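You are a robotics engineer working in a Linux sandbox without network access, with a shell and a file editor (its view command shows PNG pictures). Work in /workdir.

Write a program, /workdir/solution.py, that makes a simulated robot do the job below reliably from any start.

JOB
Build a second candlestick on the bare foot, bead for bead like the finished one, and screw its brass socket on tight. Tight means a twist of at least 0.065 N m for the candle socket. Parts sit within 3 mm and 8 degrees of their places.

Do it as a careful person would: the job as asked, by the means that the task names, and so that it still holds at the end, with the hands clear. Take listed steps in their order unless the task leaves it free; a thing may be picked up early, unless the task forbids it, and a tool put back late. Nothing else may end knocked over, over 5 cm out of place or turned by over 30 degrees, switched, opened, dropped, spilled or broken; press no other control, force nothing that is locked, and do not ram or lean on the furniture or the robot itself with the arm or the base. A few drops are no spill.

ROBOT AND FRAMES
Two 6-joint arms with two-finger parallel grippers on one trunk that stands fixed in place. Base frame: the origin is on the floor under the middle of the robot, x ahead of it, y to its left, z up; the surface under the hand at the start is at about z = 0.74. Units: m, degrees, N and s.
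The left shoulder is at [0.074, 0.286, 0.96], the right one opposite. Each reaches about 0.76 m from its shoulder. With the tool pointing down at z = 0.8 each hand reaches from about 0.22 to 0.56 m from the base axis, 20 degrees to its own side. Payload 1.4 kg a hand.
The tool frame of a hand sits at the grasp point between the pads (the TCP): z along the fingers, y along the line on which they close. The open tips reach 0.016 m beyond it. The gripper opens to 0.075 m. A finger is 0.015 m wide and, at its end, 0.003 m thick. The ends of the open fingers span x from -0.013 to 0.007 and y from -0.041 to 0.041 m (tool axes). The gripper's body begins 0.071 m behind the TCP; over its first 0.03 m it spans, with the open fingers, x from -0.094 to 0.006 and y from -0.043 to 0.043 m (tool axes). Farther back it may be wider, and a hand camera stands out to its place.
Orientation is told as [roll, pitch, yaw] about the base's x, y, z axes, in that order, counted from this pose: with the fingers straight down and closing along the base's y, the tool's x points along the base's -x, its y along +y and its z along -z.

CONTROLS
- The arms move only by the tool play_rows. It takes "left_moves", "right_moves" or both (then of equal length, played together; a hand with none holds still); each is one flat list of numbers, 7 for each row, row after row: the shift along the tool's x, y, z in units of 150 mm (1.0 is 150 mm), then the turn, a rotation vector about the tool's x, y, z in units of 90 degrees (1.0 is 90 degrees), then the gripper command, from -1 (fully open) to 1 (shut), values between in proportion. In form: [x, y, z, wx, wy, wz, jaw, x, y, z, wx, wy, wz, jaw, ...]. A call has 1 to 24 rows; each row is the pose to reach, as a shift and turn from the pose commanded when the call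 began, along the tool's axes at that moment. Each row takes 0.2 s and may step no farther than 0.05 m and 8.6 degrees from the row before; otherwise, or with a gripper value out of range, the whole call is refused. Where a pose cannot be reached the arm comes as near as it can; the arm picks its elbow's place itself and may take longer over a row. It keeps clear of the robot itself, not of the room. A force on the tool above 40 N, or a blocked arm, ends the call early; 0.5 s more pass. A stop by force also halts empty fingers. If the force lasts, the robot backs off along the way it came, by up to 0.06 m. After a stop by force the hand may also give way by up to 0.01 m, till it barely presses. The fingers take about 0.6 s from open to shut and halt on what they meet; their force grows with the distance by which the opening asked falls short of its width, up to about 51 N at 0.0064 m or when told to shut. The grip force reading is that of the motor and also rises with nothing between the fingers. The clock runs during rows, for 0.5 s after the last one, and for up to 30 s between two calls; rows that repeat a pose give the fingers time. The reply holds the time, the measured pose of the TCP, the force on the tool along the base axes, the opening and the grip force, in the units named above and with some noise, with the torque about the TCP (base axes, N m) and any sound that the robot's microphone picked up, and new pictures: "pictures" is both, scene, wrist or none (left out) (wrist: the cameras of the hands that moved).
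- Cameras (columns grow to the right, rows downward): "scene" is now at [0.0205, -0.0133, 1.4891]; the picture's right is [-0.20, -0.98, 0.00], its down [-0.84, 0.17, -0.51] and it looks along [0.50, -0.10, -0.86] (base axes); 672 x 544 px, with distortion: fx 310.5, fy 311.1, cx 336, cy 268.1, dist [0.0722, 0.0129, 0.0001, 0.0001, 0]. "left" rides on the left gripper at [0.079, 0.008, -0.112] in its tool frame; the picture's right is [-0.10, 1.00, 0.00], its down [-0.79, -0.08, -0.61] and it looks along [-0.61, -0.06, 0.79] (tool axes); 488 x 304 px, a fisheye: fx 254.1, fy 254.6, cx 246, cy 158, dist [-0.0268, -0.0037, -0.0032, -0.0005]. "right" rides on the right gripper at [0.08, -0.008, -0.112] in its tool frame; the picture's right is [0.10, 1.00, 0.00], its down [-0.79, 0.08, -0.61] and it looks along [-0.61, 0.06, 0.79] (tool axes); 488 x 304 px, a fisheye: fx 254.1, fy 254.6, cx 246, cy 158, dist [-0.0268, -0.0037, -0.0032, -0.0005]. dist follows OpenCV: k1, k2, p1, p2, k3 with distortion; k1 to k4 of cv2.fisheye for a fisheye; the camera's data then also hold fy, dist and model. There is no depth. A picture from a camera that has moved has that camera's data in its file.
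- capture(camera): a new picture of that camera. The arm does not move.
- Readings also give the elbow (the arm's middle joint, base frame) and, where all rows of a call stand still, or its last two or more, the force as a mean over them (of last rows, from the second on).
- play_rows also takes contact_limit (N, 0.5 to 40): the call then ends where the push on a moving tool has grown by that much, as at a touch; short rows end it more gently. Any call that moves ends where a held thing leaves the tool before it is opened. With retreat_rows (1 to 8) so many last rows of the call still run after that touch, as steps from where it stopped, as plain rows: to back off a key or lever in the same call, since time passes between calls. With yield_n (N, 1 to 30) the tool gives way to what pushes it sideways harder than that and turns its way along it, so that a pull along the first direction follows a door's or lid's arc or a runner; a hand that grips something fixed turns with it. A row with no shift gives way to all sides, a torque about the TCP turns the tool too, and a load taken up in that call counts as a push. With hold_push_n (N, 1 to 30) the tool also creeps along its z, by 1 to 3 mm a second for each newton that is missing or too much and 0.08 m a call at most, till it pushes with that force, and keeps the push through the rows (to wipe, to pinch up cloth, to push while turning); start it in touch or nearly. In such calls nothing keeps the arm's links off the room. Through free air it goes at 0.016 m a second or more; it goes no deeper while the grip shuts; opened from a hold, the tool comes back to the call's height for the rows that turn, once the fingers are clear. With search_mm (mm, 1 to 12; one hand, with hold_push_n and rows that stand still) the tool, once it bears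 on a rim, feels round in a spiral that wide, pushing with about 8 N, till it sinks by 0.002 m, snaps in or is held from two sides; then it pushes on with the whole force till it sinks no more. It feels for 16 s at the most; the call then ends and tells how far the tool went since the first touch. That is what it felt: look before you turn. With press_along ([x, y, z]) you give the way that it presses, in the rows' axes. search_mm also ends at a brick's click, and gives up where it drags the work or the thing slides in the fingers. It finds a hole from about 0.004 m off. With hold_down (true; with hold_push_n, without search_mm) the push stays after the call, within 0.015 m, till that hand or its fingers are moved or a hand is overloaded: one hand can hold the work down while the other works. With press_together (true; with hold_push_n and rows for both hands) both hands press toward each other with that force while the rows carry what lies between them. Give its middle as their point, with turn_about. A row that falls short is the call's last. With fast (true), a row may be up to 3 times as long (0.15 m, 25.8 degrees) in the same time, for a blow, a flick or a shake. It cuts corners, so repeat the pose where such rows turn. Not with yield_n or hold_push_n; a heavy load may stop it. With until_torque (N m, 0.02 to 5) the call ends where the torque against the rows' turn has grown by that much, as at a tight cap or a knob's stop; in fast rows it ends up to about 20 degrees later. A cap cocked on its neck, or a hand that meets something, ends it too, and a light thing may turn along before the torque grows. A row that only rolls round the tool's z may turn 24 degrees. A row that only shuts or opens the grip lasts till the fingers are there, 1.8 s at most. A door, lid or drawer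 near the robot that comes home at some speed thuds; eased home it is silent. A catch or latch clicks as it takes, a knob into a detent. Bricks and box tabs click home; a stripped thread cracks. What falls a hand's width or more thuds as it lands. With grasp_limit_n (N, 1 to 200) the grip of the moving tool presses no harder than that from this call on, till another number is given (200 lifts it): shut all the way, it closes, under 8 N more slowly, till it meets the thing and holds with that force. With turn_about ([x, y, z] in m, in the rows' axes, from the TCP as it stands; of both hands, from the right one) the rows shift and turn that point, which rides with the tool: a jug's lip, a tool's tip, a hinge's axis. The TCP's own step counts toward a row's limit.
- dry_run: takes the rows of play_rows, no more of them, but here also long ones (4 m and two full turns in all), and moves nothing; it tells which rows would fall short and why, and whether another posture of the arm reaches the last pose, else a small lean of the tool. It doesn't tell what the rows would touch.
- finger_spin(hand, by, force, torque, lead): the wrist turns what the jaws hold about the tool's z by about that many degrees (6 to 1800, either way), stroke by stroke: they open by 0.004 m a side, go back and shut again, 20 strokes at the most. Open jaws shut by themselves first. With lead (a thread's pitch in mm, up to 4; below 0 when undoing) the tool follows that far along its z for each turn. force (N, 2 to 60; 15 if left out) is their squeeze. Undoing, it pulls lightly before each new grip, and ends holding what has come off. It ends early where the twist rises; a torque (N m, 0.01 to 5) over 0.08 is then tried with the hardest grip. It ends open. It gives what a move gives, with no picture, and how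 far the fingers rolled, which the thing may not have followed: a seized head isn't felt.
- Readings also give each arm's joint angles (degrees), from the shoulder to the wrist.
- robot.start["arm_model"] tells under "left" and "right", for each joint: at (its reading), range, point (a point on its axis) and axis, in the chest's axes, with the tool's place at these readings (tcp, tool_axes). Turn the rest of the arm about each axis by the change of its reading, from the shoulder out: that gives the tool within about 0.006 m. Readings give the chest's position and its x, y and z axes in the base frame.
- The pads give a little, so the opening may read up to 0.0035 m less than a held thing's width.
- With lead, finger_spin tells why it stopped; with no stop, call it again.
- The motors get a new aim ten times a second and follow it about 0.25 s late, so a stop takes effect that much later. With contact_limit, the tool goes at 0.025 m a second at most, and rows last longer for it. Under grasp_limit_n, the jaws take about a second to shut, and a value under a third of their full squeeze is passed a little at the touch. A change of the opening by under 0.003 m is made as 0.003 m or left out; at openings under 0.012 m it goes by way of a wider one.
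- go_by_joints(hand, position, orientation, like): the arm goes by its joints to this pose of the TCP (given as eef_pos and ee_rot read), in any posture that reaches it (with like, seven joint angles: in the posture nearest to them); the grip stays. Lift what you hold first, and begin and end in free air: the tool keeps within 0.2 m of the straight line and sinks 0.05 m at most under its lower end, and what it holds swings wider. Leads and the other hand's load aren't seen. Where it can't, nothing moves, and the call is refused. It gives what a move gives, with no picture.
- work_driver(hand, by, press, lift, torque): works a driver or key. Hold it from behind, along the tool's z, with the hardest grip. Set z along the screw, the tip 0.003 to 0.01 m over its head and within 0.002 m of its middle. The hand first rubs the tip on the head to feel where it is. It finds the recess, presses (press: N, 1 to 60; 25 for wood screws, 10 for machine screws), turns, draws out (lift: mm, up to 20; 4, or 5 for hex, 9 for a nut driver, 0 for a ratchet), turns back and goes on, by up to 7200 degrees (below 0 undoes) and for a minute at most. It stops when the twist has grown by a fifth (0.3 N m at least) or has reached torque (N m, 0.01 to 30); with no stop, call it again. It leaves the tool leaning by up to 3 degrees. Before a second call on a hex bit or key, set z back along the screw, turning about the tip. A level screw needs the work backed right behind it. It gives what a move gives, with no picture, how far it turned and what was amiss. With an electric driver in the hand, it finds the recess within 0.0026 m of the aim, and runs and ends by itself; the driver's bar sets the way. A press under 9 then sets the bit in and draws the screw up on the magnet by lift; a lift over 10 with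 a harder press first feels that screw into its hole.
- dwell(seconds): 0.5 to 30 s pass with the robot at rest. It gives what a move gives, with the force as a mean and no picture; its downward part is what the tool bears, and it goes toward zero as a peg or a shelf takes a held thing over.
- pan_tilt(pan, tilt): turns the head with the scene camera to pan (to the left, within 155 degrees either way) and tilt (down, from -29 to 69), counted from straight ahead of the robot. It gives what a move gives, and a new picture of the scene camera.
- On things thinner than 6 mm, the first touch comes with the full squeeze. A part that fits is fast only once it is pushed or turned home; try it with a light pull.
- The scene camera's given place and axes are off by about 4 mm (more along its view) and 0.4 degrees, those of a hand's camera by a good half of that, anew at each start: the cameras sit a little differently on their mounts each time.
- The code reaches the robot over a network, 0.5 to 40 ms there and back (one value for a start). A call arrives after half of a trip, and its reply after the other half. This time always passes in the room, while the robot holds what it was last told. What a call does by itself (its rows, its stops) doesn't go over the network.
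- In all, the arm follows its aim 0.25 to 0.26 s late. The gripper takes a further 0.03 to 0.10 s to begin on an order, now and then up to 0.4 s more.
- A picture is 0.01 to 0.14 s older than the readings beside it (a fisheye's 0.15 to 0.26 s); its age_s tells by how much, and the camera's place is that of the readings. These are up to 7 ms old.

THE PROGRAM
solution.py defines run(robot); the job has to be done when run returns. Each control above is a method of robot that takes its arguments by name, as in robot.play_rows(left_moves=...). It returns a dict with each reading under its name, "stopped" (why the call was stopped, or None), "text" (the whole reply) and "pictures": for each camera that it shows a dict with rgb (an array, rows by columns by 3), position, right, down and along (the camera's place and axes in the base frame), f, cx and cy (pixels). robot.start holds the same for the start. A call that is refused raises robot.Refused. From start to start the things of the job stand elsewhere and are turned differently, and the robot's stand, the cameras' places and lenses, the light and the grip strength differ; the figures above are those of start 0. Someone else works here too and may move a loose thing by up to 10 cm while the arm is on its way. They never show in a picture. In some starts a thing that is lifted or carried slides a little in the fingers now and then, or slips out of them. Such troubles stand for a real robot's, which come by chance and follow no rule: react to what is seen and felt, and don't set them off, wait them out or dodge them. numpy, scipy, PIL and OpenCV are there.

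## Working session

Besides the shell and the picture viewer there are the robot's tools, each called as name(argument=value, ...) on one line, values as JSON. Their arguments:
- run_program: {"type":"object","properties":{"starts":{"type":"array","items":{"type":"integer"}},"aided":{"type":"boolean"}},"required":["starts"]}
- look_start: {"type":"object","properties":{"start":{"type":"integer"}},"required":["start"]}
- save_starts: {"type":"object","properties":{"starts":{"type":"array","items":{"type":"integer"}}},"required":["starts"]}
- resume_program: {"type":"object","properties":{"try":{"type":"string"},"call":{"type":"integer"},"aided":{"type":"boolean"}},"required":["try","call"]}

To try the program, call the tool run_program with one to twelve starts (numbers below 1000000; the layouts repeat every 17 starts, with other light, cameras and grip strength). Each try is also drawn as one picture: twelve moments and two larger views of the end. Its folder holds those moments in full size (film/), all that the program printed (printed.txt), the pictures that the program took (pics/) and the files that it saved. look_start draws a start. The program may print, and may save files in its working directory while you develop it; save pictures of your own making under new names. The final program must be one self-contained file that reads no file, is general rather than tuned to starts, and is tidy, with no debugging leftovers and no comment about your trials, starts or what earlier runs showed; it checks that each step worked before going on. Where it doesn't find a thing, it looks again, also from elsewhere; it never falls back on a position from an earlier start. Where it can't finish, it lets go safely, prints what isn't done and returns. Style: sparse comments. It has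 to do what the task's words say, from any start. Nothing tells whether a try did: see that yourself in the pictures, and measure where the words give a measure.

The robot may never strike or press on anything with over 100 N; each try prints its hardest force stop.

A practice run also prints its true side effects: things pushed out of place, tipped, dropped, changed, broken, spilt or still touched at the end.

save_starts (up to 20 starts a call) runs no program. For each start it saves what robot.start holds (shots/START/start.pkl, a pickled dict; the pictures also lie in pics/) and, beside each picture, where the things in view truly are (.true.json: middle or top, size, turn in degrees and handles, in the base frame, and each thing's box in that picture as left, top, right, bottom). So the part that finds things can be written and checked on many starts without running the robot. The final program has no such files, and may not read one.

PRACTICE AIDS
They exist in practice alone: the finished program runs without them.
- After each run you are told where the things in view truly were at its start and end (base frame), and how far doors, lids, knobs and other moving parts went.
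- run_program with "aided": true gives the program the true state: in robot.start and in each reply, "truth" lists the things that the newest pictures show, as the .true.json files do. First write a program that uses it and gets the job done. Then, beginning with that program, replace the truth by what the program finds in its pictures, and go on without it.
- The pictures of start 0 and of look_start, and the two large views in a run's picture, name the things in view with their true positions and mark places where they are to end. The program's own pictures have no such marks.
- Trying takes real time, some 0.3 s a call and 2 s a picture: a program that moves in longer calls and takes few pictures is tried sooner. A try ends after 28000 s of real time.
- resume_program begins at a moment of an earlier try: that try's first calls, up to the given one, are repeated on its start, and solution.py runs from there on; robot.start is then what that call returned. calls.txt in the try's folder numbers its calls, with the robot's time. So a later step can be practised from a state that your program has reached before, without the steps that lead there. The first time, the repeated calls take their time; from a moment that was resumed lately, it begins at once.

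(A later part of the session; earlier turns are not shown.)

```bash
cd /workdir/src; cat spot.py pose.py space.py
```

```text
def white_balance(views):
    """Gains that make the work top a neutral grey."""
    grid = np.stack(np.meshgrid(np.arange(0.25, 0.8, 0.01), np.arange(-0.35, 0.4, 0.01), [TABLE]), -1).reshape(-1, 3)
    colours = []
    for view in views:
        pixels = view.project(grid)
        seen = view.shows(pixels, 30)
        for hull in view.covered:
            seen &= depth_inside(hull, pixels) < -10
        colours.append(view.rgb[pixels[seen, 1].astype(int), pixels[seen, 0].astype(int)] / 255 + 1e-3)
    colours = np.vstack(colours)
    blueness = np.log(colours[:, 2] / colours[:, 0])
    return 0.4 / np.median(colours[blueness < np.percentile(blueness, 20) + 0.1], 0)


def colour_masks(view):
    if not hasattr(view, 'masks'):
        light = cv2.GaussianBlur(view.light, (0, 0), 0.6)
        hue, sat, value = np.moveaxis(cv2.cvtColor(light, cv2.COLOR_RGB2HSV), -1, 0)
        free = np.ones(hue.shape, np.uint8)
        for hull in view.covered:
            cv2.fillConvexPoly(free, np.round(hull).astype(np.int32), 0)
        view.free = (cv2.erode(free, np.ones((5, 5))) > 0) & view.shows(np.indices(hue.shape[::-1]).T, 1)
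        red = np.where(view.free, light[..., 0], np.median(light[view.free, 0]))
        ground = cv2.medianBlur(np.uint8(np.clip(red * 200, 1, 255)), 121 if view.fisheye else 41) / 200
        view.masks = {name: (np.abs((hue - centre + 180) % 360 - 180) < spread) & (sat > least) & (value > 0.07)
                      for name, (centre, spread, least, _) in COLOURS.items() if centre is not None}
        view.masks['white'] = (light[..., 0] > 1.27 * ground) & (sat < 0.22)
        view.masks['black'] = (value < 0.56 * ground) & (sat < 0.45) & view.free
        view.masks['board'] = (np.abs(hue - 215) < 16) & (sat > 0.15) & (sat < 0.42) & (value > 0.25)
        view.masks['table'] = (sat < 0.2) & (value > 0.26)
    return view.masks


class Patch:
    """A solid patch of colour: the rays to its hull, the ray to its middle and its radius as an angle."""

    def __init__(self, view, hull, whole):
        self.view, self.rays, self.whole = view, view.rays(hull), whole
        sight = unit(self.rays.mean(0))
        flat = np.array(frame_of(sight))
        outline = np.float32(1000 * self.rays @ flat.T / (self.rays @ sight)[:, None])
        moments, (_, sides, _) = cv2.moments(outline), cv2.minAreaRect(outline)
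        self.sight = unit(sight + np.array([moments['m10'], moments['m01']]) / moments['m00'] / 1000 @ flat)
        self.spread = math.sqrt(moments['m00'] / math.pi) / 1000 + 0.5 / view.focal[0]
        self.squat = min(sides) > 0.3 * max(sides)

    def at(self, level):
        """Its place and radius if it lies at that height."""
        far = (level - self.view.p[2]) / min(self.sight[2], -0.01)
        return self.view.p + far * self.sight, self.spread * far


def patches(view, mask):
    size = 5 if view.fisheye else 3
    kernel = cv2.getStructuringElement(cv2.MORPH_ELLIPSE, (size, size))
    filled = np.zeros(mask.shape, np.uint8)
    closed = cv2.morphologyEx(mask.astype(np.uint8), cv2.MORPH_CLOSE, kernel)
    cv2.drawContours(filled, cv2.findContours(closed, cv2.RETR_EXTERNAL, cv2.CHAIN_APPROX_SIMPLE)[0], -1, 1, -1)
    inner = cv2.erode(view.free.astype(np.uint8), np.ones((5, 5)))
    found = []
    for contour in cv2.findContours(cv2.morphologyEx(filled, cv2.MORPH_OPEN, kernel), cv2.RETR_EXTERNAL, cv2.CHAIN_APPROX_NONE)[0]:
        hull = cv2.convexHull(contour)
        if len(hull) >= 4 and cv2.contourArea(hull) >= 4:
            solid = cv2.contourArea(contour) / cv2.contourArea(hull)
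            whole = inner[contour[:, 0, 1], contour[:, 0, 0]].all() and solid > 0.88
            found += [Patch(view, hull[:, 0], whole)] if solid > 0.6 else []
    return [patch for patch in found if patch.squat and patch.sight[2] < -0.1]


def paint(view, bodies, grow):
    """The pixels that the bodies cover, grown by so many metres."""
    mask = np.zeros(view.rgb.shape[:2], np.uint8)
    for body in bodies:
        far = max((body.p - view.p) @ view.R[:, 2], 0)
        for piece in body.pieces() if far > 0.02 else []:
            hull = np.round(hull_of(view.project(piece))).astype(np.int32)
            cv2.fillConvexPoly(mask, hull, 1)
            cv2.polylines(mask, [hull], True, 1, 1 + int(2 * grow * view.focal[0] / norm(body.p - view.p)))
    return mask > 0


def loose_things(view, known, grow, desk):
    """Beads and sockets that show outside the known bodies, as (kind, place, direction, whether all in view)."""
    masks, taken, found = colour_masks(view), paint(view, known, grow), []
    for colour in COLOURS:
        for patch in patches(view, masks[colour] & ~taken):
            kind = colour if colour != 'brass' else 'socket' if patch.at(BOARD)[1] > 0.0157 else 'spacer'
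            shape = SHAPES[kind]
            p, radius = patch.at(desk.level(patch.at(BOARD + shape.half)[0]) + shape.half)
            if 0.42 < radius / shape.radius < 1.4 and desk.holds(p):
                found.append((kind, p, patch.sight @ view.R, patch.whole and radius > 0.75 * shape.radius))
                taken |= paint(view, [Body(kind, p)], 0.002)
    return found


class Desk:
    """The board and the work top round it, from a picture of the scene camera."""

    def __init__(self, view):
        masks, kernel = colour_masks(view), np.ones((3, 3))

        def patch(mask, level, within):
            count, labels = cv2.connectedComponents(cv2.morphologyEx(mask.astype(np.uint8), cv2.MORPH_OPEN, kernel), connectivity=4)
            pixels = np.argwhere(labels > 0)[:, ::-1]
            points = view.on_level(pixels, level)[:, :2]
            near = within(points)
            if near.sum() < 500:
                raise Trouble('the board is not in sight')
            names = labels[pixels[near, 1], pixels[near, 0]]
            return np.float32(points[near][names == np.bincount(names).argmax()])

        board = patch(masks['board'], BOARD, lambda p: (np.abs(p - [0.48, 0]) < [0.33, 0.55]).all(1))
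        centre, sides, turn = cv2.minAreaRect(board)
        self.centre, self.halves = np.array(centre), np.array(sides) / 2 + 0.005
        self.axes = turns(2, math.radians(turn))[:2, :2]
        self.top = hull_of(patch(masks['table'], TABLE, lambda p: (np.abs(self.past_board(p) - 0.15) < 0.145) & (p[:, 0] > 0.18)))

    def past_board(self, p):
        """How far outside the board's edge a place is; negative on the board."""
        out = np.abs((np.asarray(p)[..., :2] - self.centre) @ self.axes) - self.halves
        return np.where((out > 0).all(-1), norm(out), out.max(-1))

    def level(self, p):
        return np.where(self.past_board(p) < 0, BOARD, TABLE)

    def holds(self, p):
        return self.past_board(p) < 0.2 and depth_inside(self.top, p[None, :2])[0] > -0.005


def stands(view, desk):
    """Places of the round brass feet, the one with the most colours above it first."""
    masks = colour_masks(view)
    rows, columns = np.indices(view.free.shape)
    brass, found = masks['brass'].astype(np.float32), []
    grid = np.stack(np.meshgrid(np.arange(0.16, 0.8, 0.003), np.arange(-0.55, 0.55, 0.003), [TABLE + 0.012], indexing='ij'), -1)[:, :, 0]
    at = np.float32(view.project(grid))
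    ring = np.hypot(*(np.indices((41, 41)) - 20)) * 0.003
    inner, outer = (ring < 0.045) & (ring > 0.02), (ring > 0.051) & (ring < 0.06)
    score = cv2.filter2D(cv2.remap(brass, at[..., 0], at[..., 1], cv2.INTER_LINEAR), -1, inner / inner.sum() - outer / outer.sum())
    score[desk.past_board(grid) > 0.2] = 0
    while len(found) < 2 and score.max() > 0.4:
        p = grid[np.unravel_index(score.argmax(), score.shape)]
        score[norm(grid - p) < 0.085] = 0
        found.append(p)
    gay = np.any([masks[name] for name in ('red', 'green', 'blue', 'white', 'purple')], 0).astype(np.float32)

    def colours(p):
        at = np.float32(view.project(p + np.outer(np.linspace(0.02, 0.14, 30), UP)))
        return -cv2.remap(gay, at[:, 0], at[:, 1], cv2.INTER_LINEAR).mean()

    return sorted(found, key=colours)


def spread_axes(count):
    z = 1 - 2 * (np.arange(count) + 0.5) / count
    turn = np.arange(count) * math.pi * (3 - math.sqrt(5))
    return np.column_stack([np.sqrt(1 - z * z) * np.cos(turn), np.sqrt(1 - z * z) * np.sin(turn), z])


def opening_marks(body, view, axes):
    """For each of the axes, how well the openings that it would show are borne out by dark spots."""
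    level = cv2.GaussianBlur(view.light @ np.float32(np.array(COLOURS[body.shape.colour][3]) + 0.3), (0, 0), 1.0)
    side = unit(np.cross(axes, [0.6, 0.8, 0.01]))
    ring = CIRCLE[::9] @ np.stack([side, np.cross(axes, side)], 1)
    marks = 0
    for radius, height in body.shape.openings:
        centres = body.p + height * axes
        at = np.float32(view.project(np.concatenate([centres[:, None], centres[:, None] + (radius + 0.003) * ring], 1)))
        shades = cv2.remap(level, at[..., 0], at[..., 1], cv2.INTER_LINEAR)
        round_it = np.sort(shades[:, 1:], 1)[:, 1]
        facing = (unit(view.p - centres) * axes).sum(1) * np.sign(height)
        dark = np.clip((round_it - shades[:, 0]) / np.maximum(np.median(shades[:, 1:], 1), 0.02), -0.2, 0.7)
        marks = marks + np.clip((facing - 0.25) / 0.25, 0, 1) * (dark - 0.2)
    return marks


def likely_axes(body, found):
    """Axes of the body that suit the outlines of its patches and their dark spots, the best first."""
    axes = spread_axes(1600)[:1600 if body.kind == 'socket' else 800]
    shifts = np.column_stack([CIRCLE[::2], np.ones(len(CIRCLE[::2]))])
    costs = 0
    for patch in found:
        ways = CIRCLE[::2] @ np.array(frame_of(patch.sight))
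        seen = (patch.rays @ ways.T / (patch.rays @ patch.sight)[:, None]).max(0) * norm(body.p - patch.view.p)
        along, profile = axes @ ways.T, body.shape.profile[:, :, None, None]
        misses = seen - (profile[:, 0] * np.sqrt(1 - along ** 2) + profile[:, 1] * along).max(0)
        misses -= misses @ shifts @ np.linalg.pinv(shifts)
        costs = costs + np.log(1 + (misses ** 2).mean(1) / 0.0004 ** 2) - 2.5 * opening_marks(body, patch.view, axes)
    chosen = []
    for _ in range(3):
        chosen.append(axes[costs.argmin()])
        costs[(axes @ chosen[-1] if body.kind == 'socket' else np.abs(axes @ chosen[-1])) > 0.92] = np.inf
    return chosen


def patch_of(body, view, others):
    """The patch of the body's colour that lies nearest to where it should show."""
    alike = [other for other in others if other.shape.colour == body.shape.colour or other.kind == 'stack']
    found = [(patch, *patch.at(body.p[2])) for patch in patches(view, colour_masks(view)[body.shape.colour] & ~paint(view, alike, 0.002))]
    found = [(norm(p - body.p), patch) for patch, p, radius in found if 0.55 < radius / body.shape.radius < 1.45]
    miss, patch = min(found, key=lambda pair: pair[0], default=(1, None))
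    return patch if miss < 0.025 else None


def find_pose(body, views, others):
    """The place and axis of a loose part in close views, as a new body; None if it is not there any more."""
    found = [patch_of(body, view, others) for view in views]
    if found[-1] is None:
        return None
    found = [patch for patch in found if patch]
    rows = [np.eye(3) - np.outer(patch.sight, patch.sight) for patch in found]
    wanted = [row @ patch.view.p for row, patch in zip(rows, found)]
    p = np.linalg.lstsq(np.vstack(rows + [0.1 * UP]), np.concatenate(wanted + [[0.1 * body.p[2]]]), rcond=None)[0]
    views, trials = [patch.view for patch in found], []
    for axis in [UP] + likely_axes(Body(body.kind, p), found):
        trial = fit(Body(body.kind, p, axis, 0.004, 0.25), views, (6, 4, 2.5, 1.5) if body.kind == 'socket' else (4, 2.5, 1.5), others=others)
        trial.merit = trial.score + 0.2 * np.mean([opening_marks(trial, view, trial.axis[None]) for view in views])
        trials.append(trial)
    return max(trials, key=lambda trial: trial.merit)


# a finger's sections from its end to its root: z, x of its back, thickness; its front lies at x = 0.007
FINGER = np.array([(0.016, -0.002, 0.003), (0.006, -0.009, 0.006), (-0.004, -0.016, 0.010),
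                   (-0.017, -0.030, 0.016), (-0.034, -0.048, 0.025), (-0.056, -0.088, 0.035)])


def hand_blocks(gap):
    """Corners of convex blocks, in tool axes, that hide things from the hand's camera."""
    blocks = [[(x, y, z) for x in (-0.1, 0.008) for y in (-0.06, 0.06) for z in (-0.066, -0.1)]]
    for side in (-1, 1):
        sections = [[(x, side * (gap / 2 + y), z) for x in (0.007, back) for y in (0, thick)] for z, back, thick in FINGER]
        blocks += [sum(sections[:3], []), sum(sections[2:], [])]
    return [np.array(block) for block in blocks]


def hand_balls(gap):
    """Balls (x, y, z, radius) in tool axes that cover the fingers, the gripper's body and its camera."""
    balls = []
    for z, back, thick in [*FINGER, FINGER[:2].mean(0)]:
        front, z = 0.007 - thick / 2, min(z, FINGER_END - thick / 2)
        for x in np.linspace(back, front, 2 + int((front - back) / thick / 1.2)):
            balls += [(x, side * (gap + thick) / 2, z, thick / 2) for side in (-1, 1)]
    balls += [(x, y, -0.088, 0.019) for x in (-0.078, -0.044, -0.011) for y in (-0.045, -0.015, 0.015, 0.045)]
    balls += [(-0.044, 0, z, 0.036) for z in (-0.115, -0.145, -0.175)] + [(-0.082, 0, -0.11, 0.02)]
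    balls += [(x, 0, -0.127, 0.012) for x in (0.0, 0.02, 0.04, 0.06)] + [(0.084, 0, -0.118, 0.022)]
    return np.array(balls)


def load_balls(body):
    if body.kind != 'foot':
        return np.append(body.p, body.shape.size)[None]
    return np.array([[*p, 0.011] for p in body.ring(0.039, -0.077)[::4]] + [[*body.at(h), 0.018] for h in (-0.066, -0.04, -0.01)])


def arm_balls(kin, q, gap, load=None):
    """Centres (poses, balls, 3) and radii of balls that cover an arm from the elbow on."""
    p, R, (elbow, upper, lower, forward) = kin.chain(np.atleast_2d(q))
    hand = hand_balls(gap) if load is None else np.vstack([hand_balls(gap), load])
    links = [elbow + (upper - elbow) * t for t in np.linspace(0, 1, 7)]
    links += [lower + 0.07 * forward, (upper + lower) / 2 + 0.045 * forward]
    centres = np.concatenate([np.stack(links, 1), p[:, None] + hand[:, :3] @ R.transpose(0, 2, 1)], 1)
    return centres, np.concatenate([np.full(len(links), 0.042), hand[:, 3]])


class Obstacles:
    """Upright cylinders (x, y, top, radius, margin), the other arm's balls, the ground and the robot's own trunk."""

    def __init__(self, posts, balls=None, ground=0.0, off_trunk=0.0):
        self.posts, self.balls, self.ground, self.off_trunk = np.array(posts, float).reshape(-1, 5), balls, ground, off_trunk

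    def room(self, centres, radii):
        """Clearance beyond the margins, for each pose."""
        x, y, z = np.moveaxis(centres, -1, 0)
        gaps = np.minimum(z - self.ground, np.maximum(x - 0.155, z - 0.905) - self.off_trunk)
        gaps = np.minimum(gaps, np.hypot(x + 0.03, y) - 0.09)
        for side in (-0.3, 0.3):
            gaps = np.minimum(gaps, np.maximum(np.hypot(x - 0.06, y - side) - 0.07, z - 1.03))
        for px, py, top, radius, margin in self.posts:
            out, over = np.hypot(x - px, y - py) - radius, z - top
            gaps = np.minimum(gaps, np.where((out > 0) & (over > 0), np.hypot(out, over), np.maximum(out, over)) - margin)
        room = (gaps - radii).min(-1)
        if self.balls is not None:
            others, sizes = self.balls
            big, large = radii > 0.004, sizes > 0.004
            a, b = centres[:, big], others[large]
            apart = np.sqrt(np.maximum((a ** 2).sum(-1)[..., None] + (b ** 2).sum(-1) - 2 * a @ b.T, 0))
            room = np.minimum(room, (apart - radii[big, None] - sizes[large]).min((1, 2)) - 0.015)
        return room


JOINT_LEVER = np.array([0.40, 0.35, 0.33, 0.24, 0.17, 0.10]) * math.pi / 180


def between(a, b, step):
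    count = 1 + int(norm((b - a) * JOINT_LEVER) / step)
    return a + (b - a) * np.linspace(0, 1, count + 1)[:, None]


class Route:
    """Looks for joint waypoints from a to b that keep room(q) above spare; near the ends their own room will do."""

    def __init__(self, kin, a, b, room, spare):
        self.kin, self.ends, self.room, self.spare = kin, np.array([a, b]), room, spare
        self.short = np.minimum(room(self.ends) - spare, 0) - 0.0005
        self.rng = np.random.default_rng()

    def free_part(self, a, b):
        """The steps from a towards b as far as they are free, and whether they arrive."""
        steps = between(a, b, 0.012)
        near = np.clip(1.5 - norm((steps[:, None] - self.ends) * JOINT_LEVER) / 0.04, 0, 1)
        blocked = self.room(steps[1:]) < self.spare + (self.short * near[1:]).min(1)
        return (steps[:blocked.argmax() + 1], False) if blocked.any() else (steps, True)

    def guess(self, near):
        """A pose to try: one with the hand shifted from that given, mostly upward, or one with its joints shaken."""
        while True:
            if self.rng.random() < 0.6:
                p, R = self.kin.pose(near)
                q, margin = self.kin.solve(p + self.rng.normal([-0.02, 0, 0.06], 0.07), rot(self.rng.normal(0, 0.25, 3)) @ R)
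            else:
                q, margin = near + self.rng.normal(size=6) * [20, 15, 20, 20, 10, 25], 90
            if margin > 2 and q[2] > 30 and ((q > self.kin.limits[:, 0] + 3) & (q < self.kin.limits[:, 1] - 3)).all():
                return q

    def grow(self, tries):
        """Grows a tree of ways from each end till they meet."""
        trees = [[[end]] for end in self.ends]
        for turn in range(tries):
            target = self.guess(trees[turn % 2][self.rng.integers(len(trees[turn % 2]))][-1])
            for tree in trees[::1 - turn % 2 * 2]:
                way = tree[norm((np.array([way[-1] for way in tree]) - target) * JOINT_LEVER).argmin()]
                steps, arrived = self.free_part(way[-1], target)
                if len(steps) < 3 and not arrived:
                    break
                target = steps[-1 if arrived else -2]
                tree.append(way + [target])
            if arrived:
                return trees[0][-1] + trees[1][-1][-2::-1]
        return None

    def shorten(self, way):
        for _ in range(50):
            i, j = sorted(self.rng.choice(len(way) - 1, 2, replace=False))
            a, b = (way[k] + (way[k + 1] - way[k]) * self.rng.random() for k in (i, j))
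            if self.free_part(a, b)[1]:
                way = way[:i + 1] + [a, b] + way[j + 1:]
        return way


def find_way(kin, a, b, room, spares=(0.012, 0.0)):
    """Joint waypoints from a to b: the straight way if it is free, else a way round with as much to spare as can be found."""
    if Route(kin, a, b, room, 0.0).free_part(a, b)[1]:
        return [a, b]
    for spare in spares:
        route = Route(kin, a, b, room, spare)
        ways = [route.shorten(way) for way in itertools.islice(iter(lambda: route.grow(400), None), 3)]
        if ways:
            return min(ways, key=lambda way: norm(np.diff(way, axis=0) * JOINT_LEVER).sum())
    return None
```

```bash
cd /workdir/src; cat arm.py calib.py bench.py
```

```text
def flex(torque):
    """How far play and twist put each link from its motor's reading."""
    play = [0.18, 0.18, 0.18, 0.19, 0.18, 0.1] * np.tanh(torque / [0.11, 0.11, 0.11, 2.0, 0.85, 0.85])
    return -play - torque * [0.05, 0.05, 0.02, 0.02, 0.03, 0.0]


class Arm:
    """Moves one arm in joint space and makes up for the friction and the play of each joint.

    q holds the angles of the links, aim those that the motors were last told.
    """

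    def __init__(self, robot, side):
        self.robot, self.side = robot, side
        self.plain, self.kin = Kinematics(robot.start, side), Kinematics(robot.start, side)
        self.friction = np.array([[0.42, 0.45, 0.8, 1.1, 1.0, 0.8], [-0.42, -0.55, -1.1, -0.95, -1.0, -0.8]])
        self.jaw, self.gap, self.aim = -1.0, JAW_SPAN, None
        self.read(robot.start)
        self.lens = View(robot.start['pictures'][side])
        p, R = self.plain.pose(self.motor)
        self.mount = R.T @ (self.lens.p - p), R.T @ self.lens.R
        self.gains, self.parked, self.partner = 1.0, False, None
        self.held, self.source, self.lost, self.burden = None, None, None, 0.0
        out = 1 if side == 'left' else -1
        self.home = self.plain.solve(np.array([0.22, 0.48 * out, 1.0]), tool_axes(30 * out, 10))[0]
        self.aside = self.plain.solve(np.array([0.31, 0.34 * out, 0.98]), tool_axes(0, 10))[0]
        self.set_errors(ARM_USUAL)

    def set_errors(self, errors):
        """Those of Kinematics, then the shift (mm) and turn (degrees) of the camera on its mount."""
        self.errors = errors
        self.kin.set_errors(errors[:12])
        self.eye, self.eye_axes = self.mount[0] + errors[12:15] / 1000, self.mount[1] @ rot(np.radians(errors[15:]))

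    def camera(self, q):
        p, R = self.kin.pose(q)
        return p + R @ self.eye, R @ self.eye_axes

    def pixels(self, q, points):
        """Where points (poses, n, 3) show in the hand's camera at the poses q."""
        p, R = self.camera(q)
        return self.lens.lens((points - p[:, None]) @ R)

    def balls(self, q, gap=None, held=None):
        held = held or self.held
        return arm_balls(self.kin, q, gap or self.gap, held and load_balls(held))

    def hulls(self, gap):
        return [hull_of(self.lens.lens((block - self.eye) @ self.eye_axes)) for block in hand_blocks(gap)]

    def look(self):
        view = View(self.play(self.aim[None], pictures='wrist')['pictures'][self.side], self.gains)
        view.arm, view.q, view.gap = self, self.q, self.width
        return self.place(view)

    def place(self, view):
        view.p, view.R = self.camera(view.q)
        view.covered = self.hulls(view.gap)
        return view

    def read(self, reply):
        p = np.array(reply[self.side + '_eef_pos'], float)
        R = Rotation.from_euler('xyz', reply[self.side + '_ee_rot'], degrees=True).as_matrix() @ FINGERS_DOWN
        q = np.delete(np.array(reply[self.side + '_joint angles'], float), 2)
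        p0, R0 = self.plain.pose(q)
        weight = np.array([1e4] * 3 + [500] * 3)
        lhs = np.vstack([self.plain.jacobian(q) * weight[:, None], 15 * np.eye(6)])
        rhs = np.concatenate([np.concatenate([p - p0, rotvec(R @ R0.T)]) * weight, np.zeros(6)])
        self.motor = q + np.linalg.lstsq(lhs, rhs, rcond=None)[0]
        self.q = self.motor + flex(self.plain.weight(q) + (0 if self.aim is None else self.aim - self.motor))
        self.width = reply[self.side + '_grip_width']
        self.reply = reply
        return reply

    def take_aim(self):
        """Makes the commanded pose a known one again."""
        self.aim = np.clip(self.motor, self.kin.limits[:, 0] + 1, self.kin.limits[:, 1] - 1)
        p, R = self.plain.pose(self.aim)
        rpy = Rotation.from_matrix(R @ FINGERS_DOWN).as_euler('xyz', degrees=True)
        self.read(self.robot.go_by_joints(hand=self.side, position=p.tolist(), orientation=rpy.tolist(),
                                          like=np.insert(self.aim, 2, 0).tolist()))

    def leads(self, q):
        """How far the aim must be ahead of each link to move it forward, and to move it back."""
        weight = self.plain.weight(q, self.burden)[..., None, :]
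        push = self.friction + np.abs(weight) * [[0, 0.16, 0, 0, 0, 0], [0, -0.22, 0, -0.05, 0, 0]]
        return push - flex(weight + push) + weight - self.plain.weight(q)[..., None, :]

    def play(self, aims, jaws=None, **options):
        aims = np.clip(aims, self.kin.limits[:, 0] + 0.3, self.kin.limits[:, 1] - 0.3)
        jaws = np.broadcast_to(self.jaw if jaws is None else jaws, len(aims))
        for first in range(0, len(aims), 24):
            part = slice(first, first + 24)
            (p0, R0), (p, R) = self.plain.pose(self.aim), self.plain.pose(aims[part])
            rows = np.column_stack([(p - p0) @ R0 / 0.15, rotvec(R0.T @ R) / (math.pi / 2), jaws[part]])
            reply = self.robot.play_rows(**{self.side + '_moves': rows.ravel().tolist()}, **options)
            self.aim, self.jaw = aims[part][-1], float(jaws[part][-1])
            self.read(reply)
            if reply['stopped'] or 'out of reach' in reply['text']:
                if 'left the tool' in str(reply['stopped']):
                    self.lose_load()
                for arm in [self, self.partner] if reply['stopped'] else [self]:
                    arm.aim = None
                    arm.read(reply)
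                    arm.take_aim()
                raise Trouble('the %s arm was stopped: %s' % (self.side, reply['stopped'] or 'out of reach'))
        return reply

    def follow(self, way, speed=0.025, rest=2, free=True, **options):
        """Goes through joint waypoints at up to speed metres a row; in free air it learns the friction."""
        way = np.array(way)
        dense = np.vstack([way[:1]] + [between(a, b, 0.002)[1:] for a, b in zip(way, way[1:])])
        p, R = self.kin.pose(dense)
        turn = np.degrees(norm(rotvec(R[1:] @ R[:-1].transpose(0, 2, 1))))
        rows = np.maximum.reduce([norm(np.diff(p, axis=0)) / speed, turn / min(5.5, speed * 300),
                                  np.abs(np.diff(dense, axis=0)).max(1) / 7])
        clock = np.concatenate([[0], np.cumsum(rows + 1e-9)])
        count = int(clock[-1]) + 3
        pace = np.minimum(np.minimum(np.arange(1, count + 1), np.arange(count, 0, -1)), 3.0)
        ticks = np.cumsum(pace) / pace.sum() * clock[-1]
        path = np.stack([np.interp(ticks, clock, joint) for joint in dense.T], 1)
        lead, held, aims = self.aim - self.q, self.q.copy(), []
        for q, leads in zip(path, self.leads(path)):
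            moving = np.abs(q - held) > 0.06
            wanted = np.where(moving, np.where(q > held, *leads), lead)
            while np.abs(wanted - lead).sum() > 2.5:
                lead = lead + (wanted - lead) * 2.5 / np.abs(wanted - lead).sum()
                aims.append(held + lead)
            lead, held = wanted, np.where(moving, q, held)
            aims.append(held + lead)
        reply = self.play(np.array(aims + aims[-1:] * rest), **options)
        last = path[-1] - path[max(-4, -len(path))]
        for joint in np.nonzero((np.abs(last) > 0.4) & (np.abs(last) < 6) & (free and rest > 0 and not self.burden))[0]:
            self.friction[int(last[joint] < 0), joint] += 0.3 * np.clip(held - self.q, -0.5, 0.5)[joint]
        return reply

    def settle(self, goal, slack=0.15, tries=4):
        """Works each joint to within slack degrees of the goal and leaves it at rest in its dead band."""
        extra, leads = np.zeros(6), self.leads(goal)
        for _ in range(tries):
            miss, before = goal - self.q, self.q
            off = np.abs(miss) > slack
            if not off.any():
                break
            aim = goal + np.where(off, np.where(miss > 0, *leads) + np.sign(miss) * extra, leads.mean(0))
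            self.play(np.array([(self.aim + aim) / 2, aim, aim]))
            extra = np.where(off & (np.abs(self.q - before) < 0.07), extra + 0.15, 0)

    def nudge(self, point, shift, axes):
        """Shifts a point of the tool along two axes by the wrist alone, whose joints make the finest steps."""
        jacobian = self.kin.jacobian(self.q)
        slopes = axes @ (jacobian[:3] + np.cross(jacobian[3:].T, self.kin.pose(self.q)[1] @ point).T)[:, 3:]
        step = np.linalg.solve(slopes.T @ slopes + np.eye(3) * 0.0003 ** 2, slopes.T @ axes @ shift)
        self.settle(self.q + np.concatenate([np.zeros(3), step]), np.array([9, 9, 9, 0.12, 0.15, 0.3]), 3)

    def home_in(self, p, R):
        """Goes straight to a pose and works off what is left; gives the last miss in the tool's axes."""
        goal = self.glide(p, R)
        slack = 0.0015 if goal[1] < 58 else 0.0028  # far out, the joints creep at every small step
        for tries_left in range(4, -1, -1):
            miss = (p - self.kin.pose(self.q)[0]) @ R
            note('homing', miss * 1000, (goal - self.q).round(1))
            if abs(miss[2]) > 0.002 and tries_left > 1:
                self.settle(goal, np.array([9, 0.2, 0.3, 9, 9, 9]), 1)
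            elif norm(miss[:2]) > slack and tries_left:
                self.nudge(np.zeros(3), R @ miss, R.T[:2])
            else:
                return miss

    def relax(self):
        """Lets each joint rest where it is."""
        aim = self.q + self.leads(self.q).mean(0)
        self.play(np.linspace(self.aim, aim, 3 + int(np.abs(aim - self.aim).sum() / 2))[1:])

    def grip(self, gap, rows=3, **options):
        self.gap = gap
        return self.play(np.array([self.aim] * rows), 1 - 2 * gap / JAW_SPAN, **options)

    def forget_load(self):
        self.held, self.burden = None, 0.0

    def lose_load(self):
        self.lost = self.held and self.carried()
        self.forget_load()

    def rise(self, height, speed):
        """Goes straight up, or up and back where the reach ends."""
        p, R = self.kin.pose(self.q)
        tops = [p + height * UP - back * across(R[:, 2], UP) for back in (0, 0.03, 0.06)] + [p - HOVER * R[:, 2]]
        self.glide(next((top for top in tops if self.line(top)), tops[-1]), speed=speed)

    def release(self, gap):
        self.forget_load()
        self.relax()
        self.grip(gap, 4)

    def line(self, p, R=None, start=None):
        """Joint waypoints along a straight line of the TCP, or None if it leaves the arm's reach."""
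        p0, R0 = self.kin.pose(self.q if start is None else start)
        turn = np.zeros(3) if R is None else rotvec(R @ R0.T)
        count = 2 + int(norm(p - p0) / 0.008 + norm(turn) / 0.08)
        way = [self.kin.solve(p0 + (p - p0) * t, rot(turn * t) @ R0) for t in np.linspace(0, 1, count)]
        return [q for q, _ in way] if min(margin for _, margin in way[1:]) > 0 else None

    def glide(self, p, R=None, speed=0.008, **options):
        way = self.line(p, R)
        if way is None:
            raise Trouble('the %s arm cannot go straight there' % self.side)
        self.follow(way, speed, **options)
        return way[-1]

    def carried(self):
        """What the hand holds, in the base frame."""
        return self.held.moved(*self.kin.pose(self.q))


# usual size and spread of the errors of the joint readings (degrees), the arm's root and the camera's mount (mm, degrees)
ARM_USUAL = np.array([0, 0.3, -0.1, 0, 0, 0, 0, 0, -1.8, 0, -1.05, 0, 0, 0, 0, 0, 0, 0])
ARM_DOUBT = np.array([0.6, 0.5, 0.6, 2.6, 2.2, 2.2, 12, 5, 3, 0.4, 0.4, 0.2, 1.6, 1.3, 2.4, 0.25, 0.2, 0.2])


def in_sight(arm, pixels, gap, margin):
    flat = pixels.reshape(-1, 2)
    free = arm.lens.shows(flat, margin)
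    for hull in arm.hulls(gap):
        free &= depth_inside(hull, flat) < -margin
    return free.reshape(pixels.shape[:-1])


def telling_poses(arm, marks, room, count):
    """Poses from which the marks tell the most about the arm's errors, in a short order."""
    rng = np.random.default_rng(1)
    poses = []
    while len(poses) < 800:
        mark = marks[rng.integers(len(marks))]
        R = tool_axes(arm.kin.bearing(mark) + rng.uniform(-85, 85), rng.uniform(-25, 40), rng.uniform(-25, 25))
        ray = R @ arm.eye_axes @ unit([rng.uniform(-0.5, 0.5), rng.uniform(-0.5, 0), 1])
        q, margin = arm.kin.solve(mark - ray * rng.uniform(0.19, 0.36) - R @ arm.eye, R)
        poses += [q] if margin > 8 else []
    poses = np.array(poses)
    poses = poses[room(poses) > 0.025]
    errors, pixels = arm.errors, arm.pixels(poses, marks[None])
    worth = in_sight(arm, pixels, JAW_SPAN, 25) & (norm(marks - arm.camera(poses)[0][:, None]) < 0.45)
    slopes = []
    for step in np.diag(ARM_DOUBT) / 100:
        arm.set_errors(errors + step)
        slopes.append(100 * (arm.pixels(poses, marks[None]) - pixels) * worth[..., None])
    arm.set_errors(errors)
    slopes = np.stack(slopes, -1).reshape(len(poses), -1, 18)
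    gains, known, chosen = slopes.transpose(0, 2, 1) @ slopes, np.eye(18), []
    for _ in range(min(count, len(poses))):
        chosen.append(int(np.argmax(np.linalg.slogdet(known + gains)[1])))
        known = known + gains[chosen[-1]]
        gains[chosen[-1]] = 0
    order = [arm.q]
    while chosen:
        nearest = min(chosen, key=lambda i: norm((poses[i] - order[-1]) * JOINT_LEVER))
        chosen.remove(nearest)
        order.append(poses[nearest])
    return order[1:]


FINGERTIPS = np.array([(0.0052, -0.0397, 0.0155), (0.0052, 0.0397, 0.0155)])


def find_fingertips(arm, views):
    """Pixels of the two open fingertips, from pictures with changing backgrounds."""
    shades = np.array([view.light.max(2) / np.median(view.light.max(2)[:120]) for view in views])
    grey = np.sort(np.minimum(shades, 1), 0)[-2].astype(np.float32)
    steps, found = np.arange(-24, 24, 0.2, dtype=np.float32), []
    for guess in np.float32(arm.lens.lens((FINGERTIPS - arm.mount[0]) @ arm.mount[1])):
        patch = cv2.remap(grey, *np.meshgrid(guess[0] + steps, guess[1] + steps), cv2.INTER_CUBIC)
        dark = patch < (np.percentile(patch[-30:], 10) + np.median(patch[:70])) / 2
        labels = cv2.connectedComponents(dark.astype(np.uint8))[1]
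        rows, columns = np.nonzero(labels == np.bincount(labels[-10:][dark[-10:]]).argmax())
        end = rows[12]
        found.append(guess + [steps[columns[rows < end + 14]].mean(), steps[end]])
    return np.array(found)


class Calibration:
    """Fits the arms' errors, the scene camera's place and the places of marks to the directions in which these were seen."""

    def __init__(self, arms, scene):
        self.arms, self.scene, self.given = arms, scene, (scene.p, scene.R)
        self.doubt = np.concatenate([ARM_DOUBT, ARM_DOUBT, [5, 5, 6, 0.4, 0.4, 0.4]])
        self.x = np.zeros(len(self.doubt))
        self.middles = [arm.plain.solve(np.array([0.4, 0.5 * arm.plain.root[1], 0.87]), tool_axes(0))[0] for arm in arms]

    def apply(self, x):
        x = x * self.doubt
        for arm, errors in zip(self.arms, x[:36].reshape(2, 18)):
            arm.set_errors(ARM_USUAL + errors)
        self.scene.p, self.scene.R = self.given[0] + x[36:39] / 1000, self.given[1] @ rot(np.radians(x[39:]))

    def solve(self, marks, sights, sharpness, scales):
        """marks are (place, height, how far that may be off); sights are (view, mark's index, direction in the camera's axes)."""
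        places, heights, gives = (np.array(column) for column in zip(*marks))
        groups = []
        for arm in self.arms + [None]:
            own = [sight for sight in sights if getattr(sight[0], 'arm', None) is arm]
            if own:
                groups.append((arm, np.array([view.q for view, _, _ in own]) if arm else None,
                               np.array([i for _, i, _ in own]), unit([way for _, _, way in own])))

        def misses(x):
            self.apply(x[:42])
            points, parts = places + 0.03 * x[42:].reshape(-1, 3), []
            for arm, q, index, ways in groups:
                p, R = arm.camera(q) if arm else (self.scene.p, self.scene.R)
                parts.append((unit(((points[index] - p)[:, None] @ R)[:, 0]) - ways)[:, :2].ravel() / (sharpness if arm else 0.003))
            for arm, q in zip(self.arms, self.middles):
                parts.append((arm.lens.lens((FINGERTIPS - arm.eye) @ arm.eye_axes) - arm.tips).ravel() / 0.35)
                parts.append((arm.kin.pose(q)[0] - arm.plain.pose(q)[0]) / [0.0025, 0.005, 0.002])
            return np.concatenate(parts + [(points[:, 2] - heights) / gives])

        x = np.concatenate([self.x, np.zeros(places.size)])
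        for scale in scales:
            miss, step = misses(x), np.zeros(len(x))
            slopes = np.stack([(misses(x + change) - miss) / 1e-3 for change in np.eye(len(x)) * 1e-3], 1)
            for _ in range(3):
                weight = 1 / (1 + ((miss + slopes @ step) / scale) ** 2)
                step = -np.linalg.solve(slopes.T * weight @ slopes + np.eye(len(x)), slopes.T @ (weight * miss) + x)
            x = x + step
        self.x, self.miss = x[:42], float(np.percentile(np.abs(misses(x)), 70))
        return places + 0.03 * x[42:].reshape(-1, 3)

    def learn(self, views):
        """First by patches of colour, then by the outlines of the beads."""
        bench = Bench(self.scene)
        found = [thing for thing in loose_things(self.scene, bench.stands(), 0.004, bench.desk) if thing[0] != 'socket']
        if len(found) < 4:
            raise Trouble('too few beads are in sight')
        beads = [Body(kind, p) for kind, p, _, _ in found]
        first = [(self.scene, i, way) for i, (_, _, way, _) in enumerate(found)]
        for grow, near, scales in ((0.015, 0.045, (100, 20, 8, 4)), (0.004, 0.012, (8, 4, 2.5, 2))):
            sights = []
            for view in views:
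                for kind, p, way, whole in loose_things(view.arm.place(view), bench.stands(), grow, bench.desk):
                    misses = [norm(bead.p - p) if bead.kind == kind else 1 for bead in beads]
                    sights += [(view, int(np.argmin(misses)), way)] if whole and min(misses) < near else []
            marks = [(bead.p, bench.desk.level(bead.p) + bead.shape.half, 0.001 if bench.is_level(bead) else 0.004) for bead in beads]
            for bead, p in zip(beads, self.solve(marks, first + sights, 0.002, scales)):
                bead.p = p
            bench = Bench(self.scene)
        marks, outlined = [], []
        for i, bead in enumerate(beads):
            own = sorted((view.arm.place(view) for view, k, _ in sights if k == i), key=lambda view: -norm(view.p - bead.p))
            others = bench.stands() + [other for other in beads if other is not bead]
            bead = own and find_pose(bead, own[-3:], others) or bead
            upright = bead.score > 0.5 and bead.tilt() < 12 and bench.is_level(bead)
            marks.append((bead.p, bench.desk.level(bead.p) + bead.shape.half, 0.0003 if upright else 0.005))
            for view in own:
                seen = fit(Body(bead.kind, bead.p, UP if upright else bead.axis, 0.003, 0.02), [view], (3, 2, 1.5), others=others)
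                outlined += [(view, i, (seen.p - view.p) @ view.R)] if seen.score > 0.55 else []
        self.solve(marks, first + outlined, 0.0013, (4, 2.5, 2))
        self.count = [sum(view.arm is arm for view, _, _ in outlined) for arm in self.arms]


BOSS, TIP = -0.062, 0.084


class Bench:
    """What is known to stand and lie on the work top."""

    def __init__(self, view):
        self.things, self.stack, self.upset = [], [], False
        self.foot, self.model, self.desk = None, None, Desk(view)
        self.update(view)

    def top(self):
        return BOSS + sum(2 * SHAPES[kind].half for kind in self.stack)

    def threaded(self):
        tops = BOSS + np.cumsum([2 * SHAPES[kind].half for kind in self.stack])
        return [Body(kind, self.foot.at(top - SHAPES[kind].half), self.foot.axis) for kind, top in zip(self.stack, tops)]

    def stands(self):
        return [self.foot, self.model, Body('stack', self.model.p, self.model.axis)] + self.threaded()

    def is_level(self, body):
        """Whether it lies wholly on the board or wholly off it."""
        return abs(self.desk.past_board(body.p)) > body.shape.radius + 0.004

    def update(self, view, loads=()):
        """Takes in a picture of the scene camera; what has stayed in place keeps its known pose."""
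        places = stands(view, self.desk)
        if len(places) < 2:
            raise Trouble('the two feet are not both in sight')
        known = [self.model, self.foot]
        if self.foot:
            places = min(places, places[::-1], key=lambda ps: sum(norm(p - body.p) for p, body in zip(ps, known)))
        self.model, self.foot = (body if body and norm((body.at(-0.079) - p)[:2]) < 0.009 else Body('foot', p + 0.077 * UP)
                                 for body, p in zip(known, places))
        behind = paint(view, self.stands(), 0.012) | ~view.free
        old, self.things = self.things, []
        for kind, p, _, _ in loose_things(view, [*self.stands(), *loads], 0.004, self.desk):
            same = [body for body in old if body.kind == kind and norm((body.p - p)[:2]) < body.shape.radius * 0.9]
            self.things.append(same[0] if same else Body(kind, p))
            old = [body for body in old if body not in same]
        for body in old:
            column, row = np.clip(view.project(body.p).astype(int), 0, np.array(behind.shape[::-1]) - 1)
            self.things += [body] if behind[row, column] else []

    def add_from(self, view, loads=(), sought=None):
        """Takes in things that only a hand's camera shows; of the kind that is sought a glimpse will do."""
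        for kind, p, _, whole in loose_things(view, [*self.stands(), *self.things, *loads], 0.012, self.desk):
            self.things += [Body(kind, p)] if (whole or kind == sought) and norm(p - view.p) < 0.4 else []

    def posts(self, low, tall, skip=()):
        """Cylinders round the things, with a margin for the low ones and one for the tall ones."""
        posts = [(*body.p[:2], body.p[2] + body.shape.below(-body.axis),
                  body.shape.radius if body.examined and body.tilt() < 5 else body.shape.size, low)
                 for body in self.things if body not in skip]
        for stand in (self.foot, self.model):
            if stand in skip:
                continue
            slope = norm(stand.axis[:2]) if stand.examined else 0.2 * (not self.is_level(stand))
            slope = 0.45 if self.upset and stand is self.foot else slope
            posts += [(*stand.at(h)[:2], stand.at(h)[2] + r * slope, r, low) for r, h in ((0.048, -0.078), (0.03, -0.071))]
            if stand is self.model:
                parts = [(0.113, 0.021)]
            else:
                parts = [(self.top(), 0.021 if 'socket' in self.stack else 0.017)] + [(h, 0.003) for h in (-0.04, 0.0, 0.04, TIP)]
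            posts += [(*stand.at(h)[:2], stand.at(h)[2], r + slope * (0.04 if stand.examined else h + TIP), tall) for h, r in parts]
        return posts

    def others(self, body):
        return [other for other in self.things + self.stands() if norm(other.p - body.p) > 1e-6]

    def rest(self, body, views, others):
        """Refines a pose by what the body lies on."""
        for level in (TABLE, BOARD):
            if abs(body.lowest() - level) < 0.0045:
                if body.tilt() < (3 if body.kind == 'foot' else 8) and self.is_level(body):
                    body.axis, body.sway = UP.copy(), 0.001
                fit(body, views, (2.5, 1.5), [(UP, level + body.shape.below(body.axis), 0.00015)], others)
        body.examined = True
        return body

    def free_room(self, spots, skip):
        """How far each spot is from the nearest thing; tall things count as wider."""
        return np.min([norm(spots[:, :2] - [x, y]) - size - 0.05 * (top > BOARD + 0.1) for x, y, top, size, _ in self.posts(0, 0, skip)], 0)

    def free_spots(self, radius, clear, skip):
        """Level places on the work top where a thing of that radius keeps clear of all else."""
        grid = np.stack(np.meshgrid(np.arange(0.2, 0.56, 0.01), np.arange(-0.46, 0.47, 0.01)), -1).reshape(-1, 2)
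        past = self.desk.past_board(grid)
        free = (np.abs(past) > radius + 0.012) & (past < 0.17) & (depth_inside(self.desk.top, grid) > radius + 0.01)
        free &= (grid[:, 0] > 0.19 + radius) & (self.free_room(grid, skip) > radius + clear)
        return np.column_stack([grid, self.desk.level(grid)])[free]

    def over_ground(self, points, leaning=None, margin=0.003):
        """Height over the table and the board, which lies wholly behind the lower face of a disc that leans on it."""
        z = points[..., 2]
        gap = np.minimum(z - TABLE, np.hypot(np.maximum(self.desk.past_board(points) - margin, 0), np.maximum(z - BOARD, 0)))
        if leaning:
            axis = leaning.axis * np.sign(leaning.axis[2])
            gap = np.maximum(gap, np.minimum(z - leaning.lowest(), (points - leaning.p) @ axis + leaning.shape.half))
        return gap
```

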